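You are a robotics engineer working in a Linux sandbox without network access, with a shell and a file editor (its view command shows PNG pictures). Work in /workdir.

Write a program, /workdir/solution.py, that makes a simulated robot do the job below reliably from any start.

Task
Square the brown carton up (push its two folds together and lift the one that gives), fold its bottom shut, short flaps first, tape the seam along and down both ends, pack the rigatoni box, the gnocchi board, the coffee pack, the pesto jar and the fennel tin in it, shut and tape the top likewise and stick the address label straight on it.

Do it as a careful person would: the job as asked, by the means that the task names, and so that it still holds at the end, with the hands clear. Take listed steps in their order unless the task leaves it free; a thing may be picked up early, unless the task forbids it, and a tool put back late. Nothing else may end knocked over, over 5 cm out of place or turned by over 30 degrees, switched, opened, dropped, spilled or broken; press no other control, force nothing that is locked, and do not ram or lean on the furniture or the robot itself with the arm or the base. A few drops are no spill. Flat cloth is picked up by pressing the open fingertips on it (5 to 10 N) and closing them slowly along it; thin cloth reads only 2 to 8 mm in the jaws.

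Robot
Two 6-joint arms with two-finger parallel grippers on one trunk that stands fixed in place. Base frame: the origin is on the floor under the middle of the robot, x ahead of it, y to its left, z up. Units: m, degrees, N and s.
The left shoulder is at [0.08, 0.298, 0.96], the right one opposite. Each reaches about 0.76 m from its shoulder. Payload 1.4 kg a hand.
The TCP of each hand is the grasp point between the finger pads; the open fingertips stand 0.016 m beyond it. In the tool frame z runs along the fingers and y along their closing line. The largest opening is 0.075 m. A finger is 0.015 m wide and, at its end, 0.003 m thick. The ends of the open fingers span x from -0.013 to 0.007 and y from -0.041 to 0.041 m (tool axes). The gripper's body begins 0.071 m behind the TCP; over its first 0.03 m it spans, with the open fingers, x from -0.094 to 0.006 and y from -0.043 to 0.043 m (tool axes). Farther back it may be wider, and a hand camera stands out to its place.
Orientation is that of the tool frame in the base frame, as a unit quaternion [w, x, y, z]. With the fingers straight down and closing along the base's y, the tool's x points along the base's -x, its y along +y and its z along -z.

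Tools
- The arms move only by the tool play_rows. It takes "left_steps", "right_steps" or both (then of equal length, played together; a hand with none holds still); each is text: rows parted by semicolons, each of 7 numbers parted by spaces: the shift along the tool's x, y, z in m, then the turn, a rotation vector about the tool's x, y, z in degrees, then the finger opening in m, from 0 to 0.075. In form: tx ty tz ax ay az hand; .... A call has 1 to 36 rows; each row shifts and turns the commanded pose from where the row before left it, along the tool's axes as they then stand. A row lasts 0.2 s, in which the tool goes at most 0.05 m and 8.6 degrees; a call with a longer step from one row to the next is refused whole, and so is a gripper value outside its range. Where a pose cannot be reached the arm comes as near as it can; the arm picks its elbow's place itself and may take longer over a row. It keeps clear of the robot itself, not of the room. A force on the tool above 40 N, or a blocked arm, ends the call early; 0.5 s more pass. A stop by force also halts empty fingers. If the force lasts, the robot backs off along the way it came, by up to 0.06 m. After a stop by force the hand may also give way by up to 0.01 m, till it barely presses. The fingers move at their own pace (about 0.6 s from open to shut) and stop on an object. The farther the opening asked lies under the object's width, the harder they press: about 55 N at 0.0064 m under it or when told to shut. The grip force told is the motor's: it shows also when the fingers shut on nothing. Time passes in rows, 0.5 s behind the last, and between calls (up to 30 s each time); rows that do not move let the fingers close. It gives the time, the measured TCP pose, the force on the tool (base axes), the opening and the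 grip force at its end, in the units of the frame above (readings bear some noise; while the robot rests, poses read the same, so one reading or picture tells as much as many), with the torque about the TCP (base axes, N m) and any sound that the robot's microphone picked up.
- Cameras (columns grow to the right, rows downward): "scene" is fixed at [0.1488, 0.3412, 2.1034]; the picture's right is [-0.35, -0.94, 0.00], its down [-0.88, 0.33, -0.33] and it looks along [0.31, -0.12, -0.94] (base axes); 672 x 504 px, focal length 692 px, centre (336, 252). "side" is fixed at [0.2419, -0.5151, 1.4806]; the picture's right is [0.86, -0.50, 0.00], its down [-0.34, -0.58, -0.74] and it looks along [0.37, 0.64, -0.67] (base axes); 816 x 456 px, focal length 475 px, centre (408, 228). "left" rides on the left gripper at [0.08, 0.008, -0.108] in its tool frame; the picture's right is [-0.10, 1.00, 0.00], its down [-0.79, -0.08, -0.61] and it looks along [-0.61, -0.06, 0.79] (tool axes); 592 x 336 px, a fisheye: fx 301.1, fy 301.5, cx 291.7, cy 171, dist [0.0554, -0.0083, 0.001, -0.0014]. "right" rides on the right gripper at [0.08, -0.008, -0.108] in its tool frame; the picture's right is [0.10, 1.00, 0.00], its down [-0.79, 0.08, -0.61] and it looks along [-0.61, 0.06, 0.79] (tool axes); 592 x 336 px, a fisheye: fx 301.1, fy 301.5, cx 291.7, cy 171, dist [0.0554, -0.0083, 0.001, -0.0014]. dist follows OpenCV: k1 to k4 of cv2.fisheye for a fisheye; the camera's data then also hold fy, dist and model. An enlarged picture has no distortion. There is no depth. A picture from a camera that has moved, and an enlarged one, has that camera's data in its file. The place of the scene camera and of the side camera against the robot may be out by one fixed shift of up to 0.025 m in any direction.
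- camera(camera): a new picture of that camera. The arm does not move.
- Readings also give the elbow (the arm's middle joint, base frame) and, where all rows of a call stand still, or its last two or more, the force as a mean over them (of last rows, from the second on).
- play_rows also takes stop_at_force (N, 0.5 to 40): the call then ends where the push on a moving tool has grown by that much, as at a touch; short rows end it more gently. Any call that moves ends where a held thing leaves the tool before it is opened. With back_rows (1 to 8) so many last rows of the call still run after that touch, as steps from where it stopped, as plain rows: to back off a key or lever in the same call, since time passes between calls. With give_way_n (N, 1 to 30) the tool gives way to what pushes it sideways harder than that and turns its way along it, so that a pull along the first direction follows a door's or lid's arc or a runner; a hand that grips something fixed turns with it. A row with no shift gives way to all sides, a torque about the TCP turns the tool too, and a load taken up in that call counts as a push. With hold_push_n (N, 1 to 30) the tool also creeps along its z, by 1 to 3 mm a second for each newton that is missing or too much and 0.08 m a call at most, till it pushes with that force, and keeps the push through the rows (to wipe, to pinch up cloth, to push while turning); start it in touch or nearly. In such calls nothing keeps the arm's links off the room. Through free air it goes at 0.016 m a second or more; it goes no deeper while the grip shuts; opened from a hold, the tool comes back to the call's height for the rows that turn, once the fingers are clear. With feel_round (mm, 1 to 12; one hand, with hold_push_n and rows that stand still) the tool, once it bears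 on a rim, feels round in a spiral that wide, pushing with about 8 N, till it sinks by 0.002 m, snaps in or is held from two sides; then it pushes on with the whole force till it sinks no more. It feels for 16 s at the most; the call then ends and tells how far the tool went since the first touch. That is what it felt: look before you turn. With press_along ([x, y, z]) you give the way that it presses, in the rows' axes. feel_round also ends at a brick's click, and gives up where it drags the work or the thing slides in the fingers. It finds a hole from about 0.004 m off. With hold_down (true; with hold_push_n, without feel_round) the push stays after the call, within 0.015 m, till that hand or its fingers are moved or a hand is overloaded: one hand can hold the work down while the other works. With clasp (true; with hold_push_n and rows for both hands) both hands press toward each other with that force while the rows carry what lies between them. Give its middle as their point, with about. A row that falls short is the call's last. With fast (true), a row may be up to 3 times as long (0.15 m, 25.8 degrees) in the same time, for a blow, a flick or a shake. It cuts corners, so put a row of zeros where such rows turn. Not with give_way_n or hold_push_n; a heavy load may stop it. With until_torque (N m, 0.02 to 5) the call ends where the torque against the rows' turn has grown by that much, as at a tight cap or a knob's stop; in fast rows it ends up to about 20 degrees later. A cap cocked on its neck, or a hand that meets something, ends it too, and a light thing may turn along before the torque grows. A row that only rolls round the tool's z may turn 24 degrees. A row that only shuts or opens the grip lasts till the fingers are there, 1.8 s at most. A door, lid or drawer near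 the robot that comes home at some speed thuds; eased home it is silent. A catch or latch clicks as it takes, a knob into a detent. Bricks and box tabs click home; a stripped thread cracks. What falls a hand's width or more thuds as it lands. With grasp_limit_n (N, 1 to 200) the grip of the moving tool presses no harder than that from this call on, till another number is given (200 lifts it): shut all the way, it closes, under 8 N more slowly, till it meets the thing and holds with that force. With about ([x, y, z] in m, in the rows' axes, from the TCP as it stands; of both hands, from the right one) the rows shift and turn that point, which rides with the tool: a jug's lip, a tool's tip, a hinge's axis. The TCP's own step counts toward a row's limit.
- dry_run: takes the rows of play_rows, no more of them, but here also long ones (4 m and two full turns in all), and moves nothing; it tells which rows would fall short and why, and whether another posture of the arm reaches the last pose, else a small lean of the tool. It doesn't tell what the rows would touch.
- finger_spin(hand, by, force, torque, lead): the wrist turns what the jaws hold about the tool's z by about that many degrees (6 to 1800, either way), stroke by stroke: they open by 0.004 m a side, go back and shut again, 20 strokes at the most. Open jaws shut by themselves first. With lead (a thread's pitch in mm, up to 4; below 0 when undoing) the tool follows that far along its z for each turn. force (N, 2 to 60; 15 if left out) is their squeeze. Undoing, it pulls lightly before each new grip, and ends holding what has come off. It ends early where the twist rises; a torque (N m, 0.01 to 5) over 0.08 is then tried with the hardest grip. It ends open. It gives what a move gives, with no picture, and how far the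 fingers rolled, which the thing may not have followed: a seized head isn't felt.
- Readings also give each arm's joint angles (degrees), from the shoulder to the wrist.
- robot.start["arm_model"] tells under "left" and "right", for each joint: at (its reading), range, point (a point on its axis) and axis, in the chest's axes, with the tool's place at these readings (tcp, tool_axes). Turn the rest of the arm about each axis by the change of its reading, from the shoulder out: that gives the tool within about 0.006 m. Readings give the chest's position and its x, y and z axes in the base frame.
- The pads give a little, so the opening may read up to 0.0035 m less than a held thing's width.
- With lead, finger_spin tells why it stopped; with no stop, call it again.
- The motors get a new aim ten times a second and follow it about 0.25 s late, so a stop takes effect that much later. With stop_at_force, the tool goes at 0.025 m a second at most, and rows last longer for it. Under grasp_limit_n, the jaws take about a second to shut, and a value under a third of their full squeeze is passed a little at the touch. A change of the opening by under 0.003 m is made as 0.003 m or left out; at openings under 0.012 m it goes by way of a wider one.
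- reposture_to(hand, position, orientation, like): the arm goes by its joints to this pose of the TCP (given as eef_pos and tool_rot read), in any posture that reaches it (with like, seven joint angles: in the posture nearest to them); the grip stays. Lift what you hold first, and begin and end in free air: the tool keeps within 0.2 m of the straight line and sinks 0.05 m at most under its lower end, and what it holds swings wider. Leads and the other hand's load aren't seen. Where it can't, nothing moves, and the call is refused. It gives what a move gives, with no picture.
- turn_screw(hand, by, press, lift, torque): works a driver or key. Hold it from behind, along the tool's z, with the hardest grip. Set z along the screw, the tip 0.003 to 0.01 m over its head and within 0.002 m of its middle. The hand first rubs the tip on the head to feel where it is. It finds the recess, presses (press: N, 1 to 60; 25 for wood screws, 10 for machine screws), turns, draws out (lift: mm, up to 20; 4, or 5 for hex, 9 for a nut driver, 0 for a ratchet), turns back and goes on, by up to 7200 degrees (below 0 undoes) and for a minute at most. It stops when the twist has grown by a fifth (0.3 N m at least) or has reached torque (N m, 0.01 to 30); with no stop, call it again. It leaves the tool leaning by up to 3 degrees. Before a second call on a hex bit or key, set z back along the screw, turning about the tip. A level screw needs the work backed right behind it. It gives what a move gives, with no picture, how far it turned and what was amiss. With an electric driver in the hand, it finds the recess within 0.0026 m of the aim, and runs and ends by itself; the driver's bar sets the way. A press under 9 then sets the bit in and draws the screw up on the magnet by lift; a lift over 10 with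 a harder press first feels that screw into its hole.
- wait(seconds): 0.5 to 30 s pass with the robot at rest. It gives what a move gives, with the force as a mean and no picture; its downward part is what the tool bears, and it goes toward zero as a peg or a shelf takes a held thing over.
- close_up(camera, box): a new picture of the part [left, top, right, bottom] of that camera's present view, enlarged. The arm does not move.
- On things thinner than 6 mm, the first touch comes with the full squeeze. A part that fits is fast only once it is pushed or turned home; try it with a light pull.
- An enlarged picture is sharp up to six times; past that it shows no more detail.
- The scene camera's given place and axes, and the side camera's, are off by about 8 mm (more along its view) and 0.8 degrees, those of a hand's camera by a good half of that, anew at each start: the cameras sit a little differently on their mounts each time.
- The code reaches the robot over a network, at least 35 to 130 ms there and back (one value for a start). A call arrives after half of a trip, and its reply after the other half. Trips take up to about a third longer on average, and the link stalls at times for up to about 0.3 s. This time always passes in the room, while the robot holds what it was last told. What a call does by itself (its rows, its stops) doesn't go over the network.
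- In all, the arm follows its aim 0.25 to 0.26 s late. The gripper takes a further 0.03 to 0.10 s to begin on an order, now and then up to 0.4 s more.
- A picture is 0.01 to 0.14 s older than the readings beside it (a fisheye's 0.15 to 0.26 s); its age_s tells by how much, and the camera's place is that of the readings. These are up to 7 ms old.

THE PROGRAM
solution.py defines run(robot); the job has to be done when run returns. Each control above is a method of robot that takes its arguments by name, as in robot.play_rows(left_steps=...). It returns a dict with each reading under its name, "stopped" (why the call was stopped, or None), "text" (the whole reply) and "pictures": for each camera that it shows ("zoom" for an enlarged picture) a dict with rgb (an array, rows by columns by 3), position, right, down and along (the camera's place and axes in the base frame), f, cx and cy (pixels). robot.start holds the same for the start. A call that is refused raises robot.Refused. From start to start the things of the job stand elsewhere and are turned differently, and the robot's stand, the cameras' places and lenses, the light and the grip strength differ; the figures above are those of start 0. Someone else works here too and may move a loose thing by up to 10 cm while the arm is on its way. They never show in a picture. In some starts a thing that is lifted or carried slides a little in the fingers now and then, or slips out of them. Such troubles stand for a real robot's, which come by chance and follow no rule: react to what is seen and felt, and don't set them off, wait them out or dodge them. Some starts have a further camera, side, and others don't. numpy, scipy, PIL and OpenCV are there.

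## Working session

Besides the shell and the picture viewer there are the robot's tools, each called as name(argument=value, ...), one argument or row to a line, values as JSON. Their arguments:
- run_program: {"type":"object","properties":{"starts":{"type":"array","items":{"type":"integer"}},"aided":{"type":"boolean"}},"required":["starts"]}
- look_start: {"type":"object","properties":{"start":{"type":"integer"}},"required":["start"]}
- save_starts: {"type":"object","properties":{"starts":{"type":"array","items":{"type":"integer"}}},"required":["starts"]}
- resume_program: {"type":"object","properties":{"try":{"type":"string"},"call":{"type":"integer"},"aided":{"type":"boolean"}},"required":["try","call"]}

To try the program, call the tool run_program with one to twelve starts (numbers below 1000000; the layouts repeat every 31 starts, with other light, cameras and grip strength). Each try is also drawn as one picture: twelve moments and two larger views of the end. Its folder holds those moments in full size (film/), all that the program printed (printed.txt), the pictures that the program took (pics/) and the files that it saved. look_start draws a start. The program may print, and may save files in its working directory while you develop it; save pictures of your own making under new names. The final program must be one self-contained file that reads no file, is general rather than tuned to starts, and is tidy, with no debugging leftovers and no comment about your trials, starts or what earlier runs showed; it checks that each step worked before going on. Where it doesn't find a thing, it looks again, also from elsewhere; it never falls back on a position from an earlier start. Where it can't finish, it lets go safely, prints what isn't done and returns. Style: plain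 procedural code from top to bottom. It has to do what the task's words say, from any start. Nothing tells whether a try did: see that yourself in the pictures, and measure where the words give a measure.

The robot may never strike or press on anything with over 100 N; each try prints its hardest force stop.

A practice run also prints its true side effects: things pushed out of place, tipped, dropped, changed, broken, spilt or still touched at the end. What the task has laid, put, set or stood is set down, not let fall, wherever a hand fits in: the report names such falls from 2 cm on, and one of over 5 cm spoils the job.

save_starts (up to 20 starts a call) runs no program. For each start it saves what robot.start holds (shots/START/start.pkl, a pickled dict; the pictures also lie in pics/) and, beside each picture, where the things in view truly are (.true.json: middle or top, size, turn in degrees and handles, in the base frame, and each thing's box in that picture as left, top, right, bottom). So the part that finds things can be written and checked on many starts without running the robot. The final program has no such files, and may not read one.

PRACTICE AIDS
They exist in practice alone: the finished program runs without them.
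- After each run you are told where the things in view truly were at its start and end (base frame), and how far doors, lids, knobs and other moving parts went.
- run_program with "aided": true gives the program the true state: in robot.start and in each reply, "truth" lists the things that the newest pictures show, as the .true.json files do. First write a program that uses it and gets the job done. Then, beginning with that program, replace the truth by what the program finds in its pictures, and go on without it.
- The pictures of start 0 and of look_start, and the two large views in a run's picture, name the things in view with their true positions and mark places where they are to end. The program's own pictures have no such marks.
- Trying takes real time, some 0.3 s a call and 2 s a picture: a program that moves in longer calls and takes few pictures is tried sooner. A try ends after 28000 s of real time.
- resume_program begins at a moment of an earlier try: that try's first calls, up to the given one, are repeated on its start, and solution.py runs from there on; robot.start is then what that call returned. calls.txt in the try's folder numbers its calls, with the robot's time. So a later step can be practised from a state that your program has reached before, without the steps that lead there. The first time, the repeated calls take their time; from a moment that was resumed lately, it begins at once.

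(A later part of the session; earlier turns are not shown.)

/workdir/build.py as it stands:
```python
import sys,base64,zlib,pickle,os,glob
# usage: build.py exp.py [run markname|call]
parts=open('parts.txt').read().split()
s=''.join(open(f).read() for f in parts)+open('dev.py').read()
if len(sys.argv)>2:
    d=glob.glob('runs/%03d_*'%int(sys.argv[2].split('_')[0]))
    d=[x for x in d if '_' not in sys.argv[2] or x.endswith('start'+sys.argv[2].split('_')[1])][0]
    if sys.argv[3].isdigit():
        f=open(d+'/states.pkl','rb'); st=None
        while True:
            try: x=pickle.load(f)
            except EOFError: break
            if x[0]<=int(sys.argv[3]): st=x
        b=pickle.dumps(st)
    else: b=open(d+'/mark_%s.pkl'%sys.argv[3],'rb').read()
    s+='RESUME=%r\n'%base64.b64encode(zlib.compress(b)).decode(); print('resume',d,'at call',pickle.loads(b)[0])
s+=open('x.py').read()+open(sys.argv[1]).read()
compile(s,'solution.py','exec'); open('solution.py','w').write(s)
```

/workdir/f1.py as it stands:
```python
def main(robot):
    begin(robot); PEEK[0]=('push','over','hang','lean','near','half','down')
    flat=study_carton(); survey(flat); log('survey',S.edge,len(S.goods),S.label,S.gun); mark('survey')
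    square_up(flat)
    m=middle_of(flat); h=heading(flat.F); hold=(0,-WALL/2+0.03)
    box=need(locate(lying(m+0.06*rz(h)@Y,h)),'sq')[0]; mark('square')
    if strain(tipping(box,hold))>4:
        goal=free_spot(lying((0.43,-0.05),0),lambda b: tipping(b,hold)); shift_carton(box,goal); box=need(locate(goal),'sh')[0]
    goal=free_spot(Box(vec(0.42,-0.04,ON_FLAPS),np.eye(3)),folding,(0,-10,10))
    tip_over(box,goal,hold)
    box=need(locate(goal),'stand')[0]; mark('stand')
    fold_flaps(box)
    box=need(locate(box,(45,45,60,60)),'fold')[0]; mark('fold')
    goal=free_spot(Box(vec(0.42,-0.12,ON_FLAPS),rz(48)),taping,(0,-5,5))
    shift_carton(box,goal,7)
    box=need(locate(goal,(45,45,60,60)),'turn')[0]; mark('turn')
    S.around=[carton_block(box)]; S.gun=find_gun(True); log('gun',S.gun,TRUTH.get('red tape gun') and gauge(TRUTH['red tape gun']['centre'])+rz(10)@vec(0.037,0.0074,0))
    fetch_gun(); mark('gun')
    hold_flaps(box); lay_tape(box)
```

```bash
cd /workdir; cat see.py
```

```text
HALF_LONG, HALF_WIDE, WALL, FLAP, CARD = 0.1215, 0.0865, 0.111, 0.086, 0.0032
Box = namedtuple("Box", "c F")
Find = namedtuple("Find", "p yaw score")


def on(box, across, along, up):
    """A point by the carton's own axes, from the middle of its upper rim."""
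    return box.c + box.F @ vec(across, along, up)


def heading(F):
    return bearing(F @ Y) - 90


def project(pic, P):
    c = (np.asarray(P, float) - pic["position"]) @ np.array([pic["right"], pic["down"], pic["along"]]).T
    if pic.get("model") == "fisheye":
        r = np.hypot(c[..., 0], c[..., 1]) + 1e-9
        t = np.minimum(np.arctan2(r, c[..., 2]), 1.5)
        k = t * (1 + sum(d * t ** (2 * i + 2) for i, d in enumerate(pic["dist"]))) / r
    else:
        k = 1 / np.maximum(c[..., 2], 1e-6)
    return np.stack([pic["cx"] + pic["f"] * k * c[..., 0], pic["cy"] + pic.get("fy", pic["f"]) * k * c[..., 1]], -1)


def sample(image, uv):
    uv = np.clip(uv - 0.5, -9, 9999).astype(np.float32)
    return cv2.remap(image, uv[..., 0], uv[..., 1], cv2.INTER_LINEAR)


def shifted(pic, position, spin):
    return dict(pic, position=position, **{axis: spin @ pic[axis] for axis in ("right", "down", "along")})


def placed(pic, errors):
    """The picture with its camera where these errors put it. The last six are those of the camera's mount."""
    pic = pic.get("raw", pic)
    position, spin = pic["position"] + errors[-6:-3], turn(errors[-3:])
    if pic["name"] in SIDE:
        p0, R0 = pic["read"]
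        p1, R1 = true_pose(pic["name"], p0, R0, errors)
        position, spin = p1 + R1 @ R0.T @ (pic["position"] - p0) + R1 @ errors[-6:-3], R1 @ spin @ R0.T
    return dict(shifted(pic, position, spin), raw=pic)


def developed(pic, camera):
    """Takes the colour cast out of a picture, blacks out the camera's own hand and places the camera."""
    pic = dict(pic, name=camera, red=pic["rgb"][..., 0], read=read_pose(camera) if camera in SIDE else None)
    view, rgb = placed(pic, S.errors[camera]), pic["rgb"].astype(np.float32) + 1
    if camera in SIDE:
        p, R = pose(camera)
        half, hidden = width(camera) / 2, np.zeros(pic["rgb"].shape[:2], np.uint8)
        finger = [vec(0.008, half, 0.018), vec(0.008, half + 0.006, 0.018), vec(-0.014, half, 0.018),
                  vec(-0.003, half + 0.034, -0.062), vec(-0.08, half + 0.034, -0.062), vec(-0.08, half, -0.062),
                  vec(0.008, half, -0.062), vec(-0.014, half + 0.006, 0.018)]
        plate = [vec(x, y, z) for x in (-0.09, 0.008) for y in (-0.048, 0.048) for z in (-0.095, -0.06)]
        for part in (finger, finger * vec(1, -1, 1), plate):
            cv2.fillConvexPoly(hidden, cv2.convexHull(project(view, p + np.array(part) @ R.T).astype(np.int32)), 1)
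        rgb[cv2.dilate(hidden, np.ones((15, 15), np.uint8)) > 0] = 0
    if camera not in S.white:
        table = np.stack(np.meshgrid(np.arange(0.33, 0.66, 0.01), np.arange(-0.5, 0.44, 0.01), [TABLE]), -1)[:, :, 0]
        colours = sample(rgb, project(view, table)).reshape(-1, 3)
        colours = colours[colours.min(1) > 1]
        white = np.median(colours[colours[:, 2] >= np.percentile(colours[:, 2], 75)], 0)
        S.white[camera] = white / white[1]
    pic["rgb"] = view["rgb"] = rgb / S.white[camera].astype(np.float32)
    return view


def snap(camera, middle=None, radius=0.3):
    """A new picture; from the scene camera, an enlarged one of what lies within the radius of the middle."""
    if middle is None or camera in SIDE:
        return developed(call("camera", camera=camera)["pictures"][camera], camera)
    whole = S.overview
    size = vec(*whole["rgb"].shape[1::-1])
    half = np.minimum(size / 2, size / size[1] * radius * whole["f"] / np.linalg.norm(middle - whole["position"]))
    centre = np.clip(project(placed(whole, S.errors[camera]), middle), half, size - half)
    box = [int(v) for v in (*(centre - half), *(centre + half))]
    return developed(call("close_up", camera=camera, box=box)["pictures"]["zoom"], camera)


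def adjust(misfit, x, spread, scale, rounds=3, prior=0.0):
    """Robust least squares for x, which is expected within the spread of the prior."""
    for _ in range(rounds):
        r = misfit(x)
        J = np.column_stack([(misfit(x + 0.001 * d) - r) / 0.001 for d in np.diag(spread)])
        w = 1 / (scale ** 2 + r ** 2)
        x = x - spread * np.linalg.solve(J.T @ (w[:, None] * J) + np.eye(len(x)), J.T @ (w * r) + (x - prior) / spread)
    return x


def slabs(box, shape):
    """Walls and flaps as a corner and three edges each.

    The shape is the angle between the walls, then how far the upper and the lower flaps are folded in:
    near, far, right, left."""
    across = 0.17 * vec(sin(shape[0]), -cos(shape[0]), 0)
    near = -across / 2 - 0.12 * Y
    parts = []
    for k, (start, run) in enumerate(((near + 0.24 * Y, -0.24 * Y), (near + across, 0.24 * Y),
                                      (near, across), (near + 0.24 * Y + across, -across))):
        along, low = unit(run), 0.004 * (k > 1)
        out = np.cross(along, Z)
        parts.append([start - 0.0025 * along - low * Z, run + 0.005 * along, (2 * low - WALL) * Z, CARD * out])
        for angle, hinge, up in ((shape[1 + k], -low * Z, Z), (shape[5 + k], (low - WALL) * Z, -Z)):
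            face = sin(angle) * up + cos(angle) * out
            parts.append([start + hinge + 0.001 * along + CARD / 2 * (out - face), run - 0.002 * along,
                          FLAP * (cos(angle) * up - sin(angle) * out), CARD * face])
    parts = np.array(parts) @ box.F.T
    parts[:, 0] += box.c
    return parts


RIM = np.array([(1, *where, side) for t in np.linspace(0.08, 0.92, 8) for end in (0, 1) for side in (0, 1)
                for where in ((t, end), (end, t))])


def outline(pic, parts):
    """Points on the slabs' outline in a picture: their slab, their place on it and a step outward."""
    slab, spot = np.repeat(np.arange(len(parts)), len(RIM)), np.tile(RIM, (len(parts), 1))
    P = np.einsum("nk,nkj->nj", spot, parts[slab])
    edge = np.where(spot[:, 1:2] % 1 > 0, parts[slab, 1], parts[slab, 2])
    out = np.cross(edge, P - pic["position"])
    out *= np.sign((out * (P - parts[slab, 0] - parts[slab, 1:].sum(1) / 2)).sum(1, keepdims=True))
    out /= np.linalg.norm(out, axis=1, keepdims=True) + 1e-12
    inverse = np.linalg.inv(parts[:, 1:])
    eye = np.einsum("mj,mjk->mk", pic["position"] - parts[:, 0], inverse)
    free = np.ones(len(P), bool)
    for step in (0.0002, 0.008):
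        ray = np.einsum("nj,mjk->nmk", P + step * out - pic["position"], inverse) + 1e-12
        a, b = -eye / ray, (1 - eye) / ray
        free &= (np.minimum(a, b).max(2) > np.maximum(a, b).min(2)).all(1)
    uv = project(pic, P)
    along = project(pic, P + 0.01 * edge) - uv
    normal = along[:, ::-1] * vec(1, -1) / (np.linalg.norm(along, axis=1, keepdims=True) + 1e-12)
    normal *= np.sign((normal * (project(pic, P + 0.001 * out) - uv)).sum(1, keepdims=True))
    free &= sample(pic["rgb"], uv[None])[0].min(1) > 1
    return slab[free], spot[free], uv[free], normal[free]


def brownness(rgb):
    return (rgb[..., 0] - rgb[..., 2]) / (rgb.sum(-1) + 20)


def card_edges(pic, parts, reach):
    """Looks across the outline, so many pixels each way, for where brown card ends on a pale ground."""
    slab, spot, uv, normal = outline(pic, parts)
    if len(uv) == 0:
        return slab, spot, uv, normal, 0
    steps = np.arange(-reach - 4, reach + 4.01, 0.5)
    rgb = sample(pic["rgb"], uv[:, None] + steps[:, None] * normal[:, None])
    inner, outer = rgb[:, :-16], rgb[:, 16:]
    fits = (brownness(inner) > 0.11) & (brownness(outer) < 0.06) & (outer[..., 2] > 1.05 * inner[..., 2])
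    tint = rgb[..., 0] - 1.6 * rgb[..., 2]
    fall = (tint[:, :-4] - tint[:, 4:])[:, 5:-5]
    strength = fall[:, 1:-1] * fits
    rows, best = np.arange(len(uv)), (strength / (1 + (steps[8:-8] / reach) ** 2)).argmax(1)
    a, b, c = (fall[rows, best + k] for k in range(3))
    off = steps[8 + best] + 0.5 * np.clip(0.5 * (a - c) / np.minimum(a - 2 * b + c, -1e-6), -1, 1)
    good = strength[rows, best] > 12
    return slab[good], spot[good], (uv + off[:, None] * normal)[good], normal[good], len(uv)


def edge_misfit(pic, parts, edges):
    slab, spot, uv, normal, _ = edges
    return ((project(pic, np.einsum("nk,nkj->nj", spot, parts[slab])) - uv) * normal).sum(1)


def moved(box, by):
    """The carton shifted on the table and turned."""
    return Box(box.c + vec(by[0], by[1], 0), rz(by[2]) @ box.F)


FLAT = vec(2, 0, 0, 0, 0, 0, 0, 0, 0)
FINGER_END = vec(0.0047, 0.0398, 0.0148)
ARM_SPREAD = np.r_[[2.0] * 6, [0.012] * 3, [0.005] * 3, [0.5] * 3]
SCENE_SPREAD = np.r_[[0.018] * 3, [0.8] * 3]


def finger_ends(pic, errors):
    """Where the picture should show the ends of the wide open fingers."""
    p, R = true_pose(pic["name"], *pic["read"], errors)
    return project(placed(pic, errors), p + FINGER_END * [[1, -1, 1], [1, 1, 1]] @ R.T)


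def seen_finger_ends(pics):
    """The ends of the two dark shapes that stay in all pictures of one hand."""
    still = np.percentile([pic["red"] for pic in pics], 70, axis=0).astype(np.float32)
    ends = []
    for u, v in finger_ends(pics[0], np.zeros(15)).astype(int):
        part = cv2.resize(still[v - 30:v + 40, u - 40:u + 40], None, fx=4, fy=4)
        dark = part < (np.percentile(part, 2) + np.median(part)) / 2
        _, pieces, stats, _ = cv2.connectedComponentsWithStats(dark.astype(np.uint8))
        rows, columns = np.nonzero(pieces == 1 + stats[1:, cv2.CC_STAT_AREA].argmax())
        end = rows < rows.min() + 8
        ends.append((u - 40 + (columns[end].mean() + 0.5) / 4, v - 30 + (rows[end].mean() + 0.5) / 4))
    return np.array(ends)


def calibrate(pics, box):
    """Finds the errors of both arms and of the cameras from pictures of the flat carton; gives the carton."""
    parts, edges = slabs(box, FLAT), []
    for pic in pics:
        def loose(x):
            return shifted(pic, pic["position"] + x[:3], turn(x[3:]))
        x = np.zeros(6)
        for reach in (40, 30, 20, 10, 5, 3):
            found = card_edges(loose(x), parts, reach)
            x = adjust(lambda x: edge_misfit(loose(x), parts, found), x, np.r_[[0.015] * 3, [4.0] * 3], reach / 5)
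        edges.append(found)

    def unpacked(x):
        errors = {"left": x[:15], "right": x[15:30], "scene": x[30:36]}
        return errors, [placed(pic, errors[pic["name"]]) for pic in pics], slabs(moved(box, x[36:]), FLAT)

    def misfit(x):
        errors, views, parts = unpacked(x)
        fingers = [np.tile((finger_ends(own[h][0], errors[h]) - ends[h]).ravel(), 40) for h in SIDE]
        return np.concatenate([edge_misfit(view, parts, found) for view, found in zip(views, edges)] + fingers)

    own = {h: [pic for pic in pics if pic["name"] == h] for h in SIDE}
    ends = {h: seen_finger_ends(own[h]) for h in SIDE}
    x, spread = np.zeros(39), np.r_[ARM_SPREAD / 4, ARM_SPREAD / 4, SCENE_SPREAD, 0.05, 0.05, 5.0]
    for scale in (20, 8, 3, 1.5):
        x = adjust(misfit, x, spread, scale, 2)
    for reach in (8, 4):
        _, views, parts = unpacked(x)
        edges = [card_edges(view, parts, reach) for view in views]
        x = adjust(misfit, x, spread, 1.0, 2)
    S.errors, views, parts = unpacked(x)
    support = {name: sum((np.abs(edge_misfit(view, parts, found)) < 1.5).sum() for view, found in zip(views, edges)
                         if view["name"] == name) / (1 + sum(found[4] for view, found in zip(views, edges) if view["name"] == name))
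               for name in S.errors}
    return moved(box, x[36:]), support


def top_view(pic, middle, half, pixel):
    """The picture as seen from above on the level of the middle; rows run along x, columns along y."""
    xs, ys = (np.arange(-h, h + pixel / 2, pixel) for h in np.broadcast_to(half, 2))
    P = middle + np.stack(np.meshgrid(xs, ys, [0.0], indexing="ij"), -1)[:, :, 0]
    blur = 0.4 * pixel * pic["f"] / np.linalg.norm(middle - pic["position"])
    rgb, uv = pic["rgb"], project(pic, P)
    seen = cv2.erode((sample(rgb, uv).min(2) > 0.5).astype(np.uint8), np.ones((7, 7), np.uint8)) > 0
    return sample(cv2.GaussianBlur(rgb, (0, 0), max(blur, 0.3)), uv), seen, P


def edge_field(image):
    """The edges' directions, as the two parts of their doubled angle, and their strength."""
    gx, gy = (cv2.Sobel(image, cv2.CV_32F, *axis, scale=0.125).reshape(*image.shape[:2], -1) for axis in ((1, 0), (0, 1)))
    return (gx * gx - gy * gy).mean(2), (2 * gx * gy).mean(2), (gx * gx + gy * gy).mean(2)


def footprint(size, yaw):
    """The corners of a rectangle with two sides, or points round a disc with a diameter alone."""
    if len(size) == 1:
        return np.array([rz(a) @ X * size[0] / 2 for a in range(0, 360, 15)])
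    return np.array([rz(yaw) @ vec(a * size[0], b * size[1], 0) / 2 for a, b in ((1, 1), (-1, 1), (-1, -1), (1, -1))])


def stencil(points, pixel):
    """The hull of the points, and the band round it."""
    n = int(np.abs(points[:, :2]).max() / pixel) + 7
    fine = np.zeros((8 * n + 4, 8 * n + 4), np.uint8)
    cv2.fillConvexPoly(fine, cv2.convexHull(np.round(points[:, 1::-1] / pixel * 4 + 4 * n + 1.5).astype(np.int32)), 255)
    inside = cv2.resize(fine, None, fx=0.25, fy=0.25, interpolation=cv2.INTER_AREA).astype(np.float32) / 255
    return inside, cv2.dilate(inside, cv2.getStructuringElement(cv2.MORPH_ELLIPSE, (9, 9))) - inside


def match(pic, middle, half, pixel, size, colour, yaws, depth=0.0, allowed=None):
    """The best place for a level top of some colour, with sides of that depth. The score is 2 at the most."""
    rgb, seen, P = top_view(pic, middle, np.add(half, np.linalg.norm(size) / 2 + depth + 4 * pixel), pixel)
    a, b, strength = edge_field(cv2.GaussianBlur(np.log(rgb + 15), (0, 0), 0.7))
    a, b = (part * seen / (strength + 0.015 ** 2) for part in (a, b))
    tinted = colour(rgb) * seen
    within = (np.abs(P - middle)[..., :2] <= np.add(half, 1e-6)).all(2) & (True if allowed is None else allowed(P))
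    eye, best = pic["position"] - middle, Find(middle, 0.0, -9.0)
    for yaw in yaws if len(size) > 1 else [0]:
        top = footprint(size, yaw)
        inside, band = stencil(np.vstack([top, top + (eye - top) * depth / (eye[2] + depth)]), pixel)
        ka, kb, weight = edge_field(inside)
        score = sum(cv2.filter2D(image.astype(np.float32), -1, kernel, borderType=cv2.BORDER_CONSTANT) for image, kernel in
                    ((a, ka / weight.sum()), (b, kb / weight.sum()), (tinted, inside / inside.sum() - 0.5 * band / band.sum())))
        score = np.where(within, score, -9)
        at = np.unravel_index(score.argmax(), score.shape)
        if score[at] > best.score:
            best = Find(P[at], float(yaw), float(score[at]))
    return best


def tinted(green, blue):
    """A test for colours whose green and blue, as parts of their red, lie in these ranges."""
    def test(rgb):
        parts = (rgb[..., 1:] + 3) / (rgb[..., :1] + 3)
        low, high = np.transpose([green, blue])
        return np.clip(np.minimum(parts - low, high - parts) / 0.04 + 0.5, 0, 1).prod(-1)
    return test


def pale(rgb):
    brightness = cv2.dilate(rgb.min(2), np.ones((3, 3), np.uint8))
    return np.clip(brightness / (np.percentile(brightness, 92) + 1) * 4 - 2.4, 0, 1) * tinted((0.92, 1.1), (0.92, 1.15))(rgb)


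BROWN, RED = tinted((0.68, 0.87), (0.3, 0.66)), tinted((0.1, 0.68), (0.1, 0.64))
LABEL, LABEL_LEVEL = (0.114, 0.076), TABLE + 0.075
Good = namedtuple("Good", "size height depth colour")
GOODS = {"rigatoni box": Good((0.125, 0.052), 0.042, 0.042, tinted((0.8, 0.98), (0.66, 0.89))),
         "gnocchi board": Good((0.12, 0.052), 0.016, 0.016, tinted((0.68, 0.83), (0.36, 0.64))),
         "coffee pack": Good((0.085, 0.05), 0.04, 0.04, RED),
         "pesto jar": Good((0.05,), 0.053, 0.0, tinted((0.82, 0.97), (0.3, 0.66))),
         "fennel tin": Good((0.054,), 0.04, 0.0, tinted((0.97, 1.12), (1.025, 1.25)))}


def find_good(pic, name, near, half, level=TABLE, allowed=None):
    """Looks for one of the goods as it lies on that level, first roughly and then closely."""
    size, height, depth, colour = GOODS[name]
    middle = vec(near[0], near[1], level + height)
    rough = match(pic, middle, half, 0.003, size, colour, range(0, 180, 9), depth, allowed)
    return match(pic, rough.p, 0.016, 0.0012, size, colour, rough.yaw + np.arange(-10, 11, 2), depth)


def lying(middle, yaw, angle=90):
    """The carton on its side with its upper end toward the robot, for some angle between its walls."""
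    F = rz(yaw) @ ry(-90)
    return Box(vec(middle[0], middle[1], TABLE + CARD + 0.085 * sin(angle)) + WALL / 2 * F @ Z, F)


def middle_of(box):
    return on(box, 0, 0, -WALL / 2)


def find_flat_carton(pic):
    found = match(pic, vec(0.4, -0.1, TABLE + 0.007), (0.25, 0.3), 0.006, (0.28, 0.412), BROWN, range(-60, 61, 3))
    return lying(found.p, found.yaw, FLAT[0]) if found.score > 1.1 else None


def fit_carton(pics, box, shape, loose):
    """Fits the carton's place, and its shape within the loose degrees, to its outline in the pictures.

    The share of the outline that is seen where it should be tells how good the fit is."""
    def misfit(x):
        parts = slabs(moved(box, x), shape + x[3:])
        return np.concatenate([edge_misfit(pic, parts, found) / scale for pic, found, scale in zip(pics, edges, pixels)])

    pixels = [0.001 * pic["f"] / np.linalg.norm(middle_of(box) - pic["position"]) for pic in pics]
    x, spread = np.zeros(12), np.r_[0.02, 0.02, 8.0, loose] / 5 + 1e-6
    for millimetres in (45, 35, 25, 16, 10, 7, 5):
        edges = [card_edges(pic, slabs(moved(box, x), shape + x[3:]), max(3.0, millimetres * scale)) for pic, scale in zip(pics, pixels)]
        x = adjust(misfit, x, spread, max(1.5, millimetres / 5), 2)
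    return moved(box, x), shape + x[3:], (np.abs(misfit(x)) < 3).sum() / (1 + sum(found[4] for found in edges))


def near_table_edge(pic):
    """How far ahead the pale table top begins."""
    rgb, seen, P = top_view(pic, vec(0.35, -0.05, TABLE), (0.3, 0.5), 0.005)
    plain = (tinted((0.92, 1.08), (0.88, 1.12))(rgb) > 0.5) & (rgb[..., 2] > 0.6 * np.percentile(rgb[seen][:, 2], 85))
    share = (plain & seen).sum(1) / (seen.sum(1) + 1)
    return P[np.cumsum(share - 0.2).argmin(), 0, 0]


def find_hub(pic, near, half):
    """The red disc in the middle of the tape gun's roll."""
    rough = match(pic, vec(near[0], near[1], TABLE + 0.052), half, 0.003, (0.074,), RED, None)
    return match(pic, rough.p, 0.006, 0.001, (0.074,), RED, None)


def find_handle(pic, hub):
    """The tape gun's red handle; its yaw points toward the roll."""
    rough = match(pic, hub, 0.15, 0.003, (0.132, 0.024), RED, range(0, 180, 6), 0.035,
                  lambda P: np.abs(np.linalg.norm(P - hub, axis=-1) - 0.13) < 0.015)
    found = match(pic, rough.p, 0.012, 0.001, (0.132, 0.024), RED, rough.yaw + np.arange(-6, 7), 0.035)
    return found._replace(yaw=wrap(found.yaw + 180 * ((hub - found.p) @ rz(found.yaw) @ X < 0)))


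def find_label(pic, near, half, level):
    """The white label; its yaw is that of its length, away from the right shoulder."""
    rough = match(pic, vec(near[0], near[1], level), half, 0.003, LABEL, pale, range(0, 180, 6))
    found = match(pic, rough.p, 0.008, 0.0008, LABEL, pale, rough.yaw + np.arange(-6, 7))
    outward = bearing(found.p - vec(0.06, -0.3, 0))
    return found._replace(yaw=outward + wrap(2 * (found.yaw - outward)) / 2)
```

```bash
cd /workdir; export OMP_NUM_THREADS=1 OPENBLAS_NUM_THREADS=1; python3 build.py f1.py; cat sh.sh rs.sh tr.sh; cat mont.py; cat dry.py | head -60
```

```text
#!/bin/bash
# show last run: log, trace (short)
R=$(python3 -c "from util import *;print(last())"); echo $R; date
cat $R/log.txt 2>/dev/null | cut -c1-260
if [ "$1" != "" ]; then grep -v 'close_up\|camera' $R/trace.txt | sed 's/ q \[.*//; s/real=[0-9.]* //; s/{}//' | cut -c1-200 | tail -n $1; fi
#!/bin/bash
# summary of last run + montage: rs.sh ntrace cols scale [glob]
cd /workdir; ./sh.sh ${1:-0} | grep -v play_rows | sed "s/'centre': //; s/'yaw': //; s/'tilt': //; s/ [lrbf]tf=-\?[01]\.[0-9]//g; s/ bw=[0-9.]*//; s/ rw=[0-9.]*//" | cut -c1-170
R=$(python3 -c "from util import *;print(last())"); python3 mont.py v/m.png ${2:-4} s=${3:-0.6} $R/${4:-p[0-9]*.png}
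#!/bin/bash
# compact trace: tr.sh from to [rundir]
R=${3:-$(python3 -c "from util import *;print(last())")}
awk -v a=$1 -v b=$2 '/^[0-9]/{p=($1>=a && $1<=b)} p' $R/trace.txt | sed 's/ q \[.*//; s/{}//; s/ real=[0-9.]*//' | grep -v 'close_up\|camera' | cut -c1-170 | paste -sd' ' | sed 's/ \([0-9]* \(play_rows\|wait\|reposture_to\)\)/\n\1/g; s/play_rows//g; s/  */ /g; s/\. / /g; s/\.\]/]/g; s/\[ /[/g; s/ ff \[-\?0 -\?0 -\?0\]//g; s/!! None//g'
import sys
from PIL import Image
out=sys.argv[1]; nc=int(sys.argv[2]); fs=sys.argv[3:]
sc=1.0
if fs[0].startswith('s='): sc=float(fs[0][2:]); fs=fs[1:]
ims=[Image.open(f).convert('RGB') for f in fs]
ims=[i.resize((int(i.width*sc),int(i.height*sc)),Image.LANCZOS) for i in ims]
w=max(i.width for i in ims); h=max(i.height for i in ims)
W=Image.new('RGB',(w*nc,h*((len(ims)+nc-1)//nc)))
for k,i in enumerate(ims): W.paste(i,((k%nc)*w,(k//nc)*h))
W.save(out)
# kinematic dry run: dry.py exp.py [layouts]
import sys,os,pickle,json,glob,subprocess
import numpy as np
subprocess.run(['python3','build.py',sys.argv[1]]); src=open('solution.py').read()
def things(n):
    T={}
    for x in glob.glob('/workdir/shots/%d/pics/*.true.json'%n): T.update({t['name']:t for t in json.load(open(x))['things']})
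    return T
exec(open('lay.py').read().split('def corners')[0].split('\n',1)[1].replace("'shots/","'/workdir/shots/"))
os.makedirs('/tmp/dry',exist_ok=True); os.chdir('/tmp/dry')
def vec(*a): return np.array(a,float)
for n in ([int(a) for a in sys.argv[2:]] or range(31)):
    G={}; exec(src,G); rz=G['rz']; Rot=G['Rot']; S=G['S']; T=things(n)
    for f in glob.glob('*'): os.remove(f)
    class Fake:
        def __init__(s):
            s.start=pickle.load(open('/workdir/shots/%d/start.pkl'%n,'rb')); s.r={k:v for k,v in s.start.items() if k not in('pictures','truth')}; s.r.update(text='',stopped=None)
        def play_rows(s,**a):
            for h in G['SIDE']:
                if h+'_steps' in a:
                    p,R=S.sent[h]; q=Rot.from_matrix(R).as_quat(); rows=a[h+'_steps'].split(';')
                    s.r[h+'_eef_pos']=list(p); s.r[h+'_tool_rot']=[q[3],*q[:3]]; s.r[h+'_grip_width']=float(rows[-1].split()[-1]) or 0.022
            s.r['time_s']=round(s.r['time_s']+0.2*len(rows)+0.6,1); return dict(s.r)
        def wait(s,seconds): s.r['time_s']+=seconds; return dict(s.r)
    c=T['brown carton']; yaw=c['yaw']+90
    flat=G['lying'](vec(*c['centre'])-0.085*rz(yaw)@G['Y'],yaw,2)
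    lab=T['address label']; edge={0:.32,3:.315,5:.165,7:.21,9:.22,10:.27,14:.365,19:.18,24:.16,28:.215}.get(n,max(0.16,min(c['centre'][0]-0.17,lab['centre'][0]-0.42)))
    def study():
        G['play']({h:G['joint_path'](h,G['REST']) for h in G['SIDE']}); S.gauge=(np.eye(3),0,0)
        k=[len(G['study_postures'](h,flat)) for h in G['SIDE']] if os.environ.get('POST') else [10]
        if min(k)<10: G['log']('postures',k)
        return flat
    def survey(b):
        S.roller=-G['GUN_GRASP'].T@G['HANDLE']; S.edge=edge; S.goods={g:G['Find'](vec(*T[g]['centre'][:2],0.74+T[g]['size'][2]),T[g]['yaw'],2) for g in G['GOODS']}
        S.label=G['Find'](vec(*lab['centre']),lab['yaw']+90,2); S.gun=G['Find'](vec(edge+0.25,min(-0.36,max(-0.51,c['centre'][1]-0.41)),0.792),10,2)
        S.left_bound = max([0.44] + [at.p[1] + 0.03 for at in S.goods.values()]); S.far_bound = max([0.68, S.edge + 0.46] + [at.p[0] + 0.05 for at in S.goods.values()])
    def locate(box,upper=(0,0,0,0),lower=0,angle=90): G['watch'](box); G['log']('at','%.0f,%.0f/%.0f'%(*G['middle_of'](box)[:2]*100,G['heading'](box.F))) if np.abs(box.c-getattr(S,'was',0)).max()>0.001 else 0; S.was=box.c; return box,vec(angle,*upper,0,0,0,0),1
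    def find_gun(close): G['look_at']('right',S.gun.p+vec(-0.08,-0.03,0),0.27,(-80,100),S.around); return S.gun
    G.update(study_carton=study,survey=survey,locate=locate,find_gun=find_gun,snap=lambda *a,**k:None,peek=lambda *a,**k:None,mark=lambda *a:None,feel=lambda *a,**k:0.012,effort=lambda h:S.cmd[h].push,snapshot=lambda:0)
    if os.path.exists('/workdir/dry2.py'): exec(open('/workdir/dry2.py').read())
    G['run'](Fake())
    L=open('log.txt').read().split('\n'); W={}
    for l in L:
        if l.startswith('EASED'):
            w=l.split(); k=w[1][0]+':'+w[3][:8]; v=(int(w[-2][:-3]),int(w[-1][:-2])); W[k]=tuple(np.maximum(W.get(k,(0,0)),v))
    if len(sys.argv)>2: print('\n'.join(L))
    else: print(n,' '.join(l[3:].replace('  ',' ') for l in L if l.startswith('at ')),'|',' '.join('%s %d/%d'%(k,*v) for k,v in W.items() if k[2:]!='watch' and v[0]+v[1]>11),*[l for l in L if not l.startswith(('EASED','at ','survey','gun','END','drop','edge','far wall'))])
```

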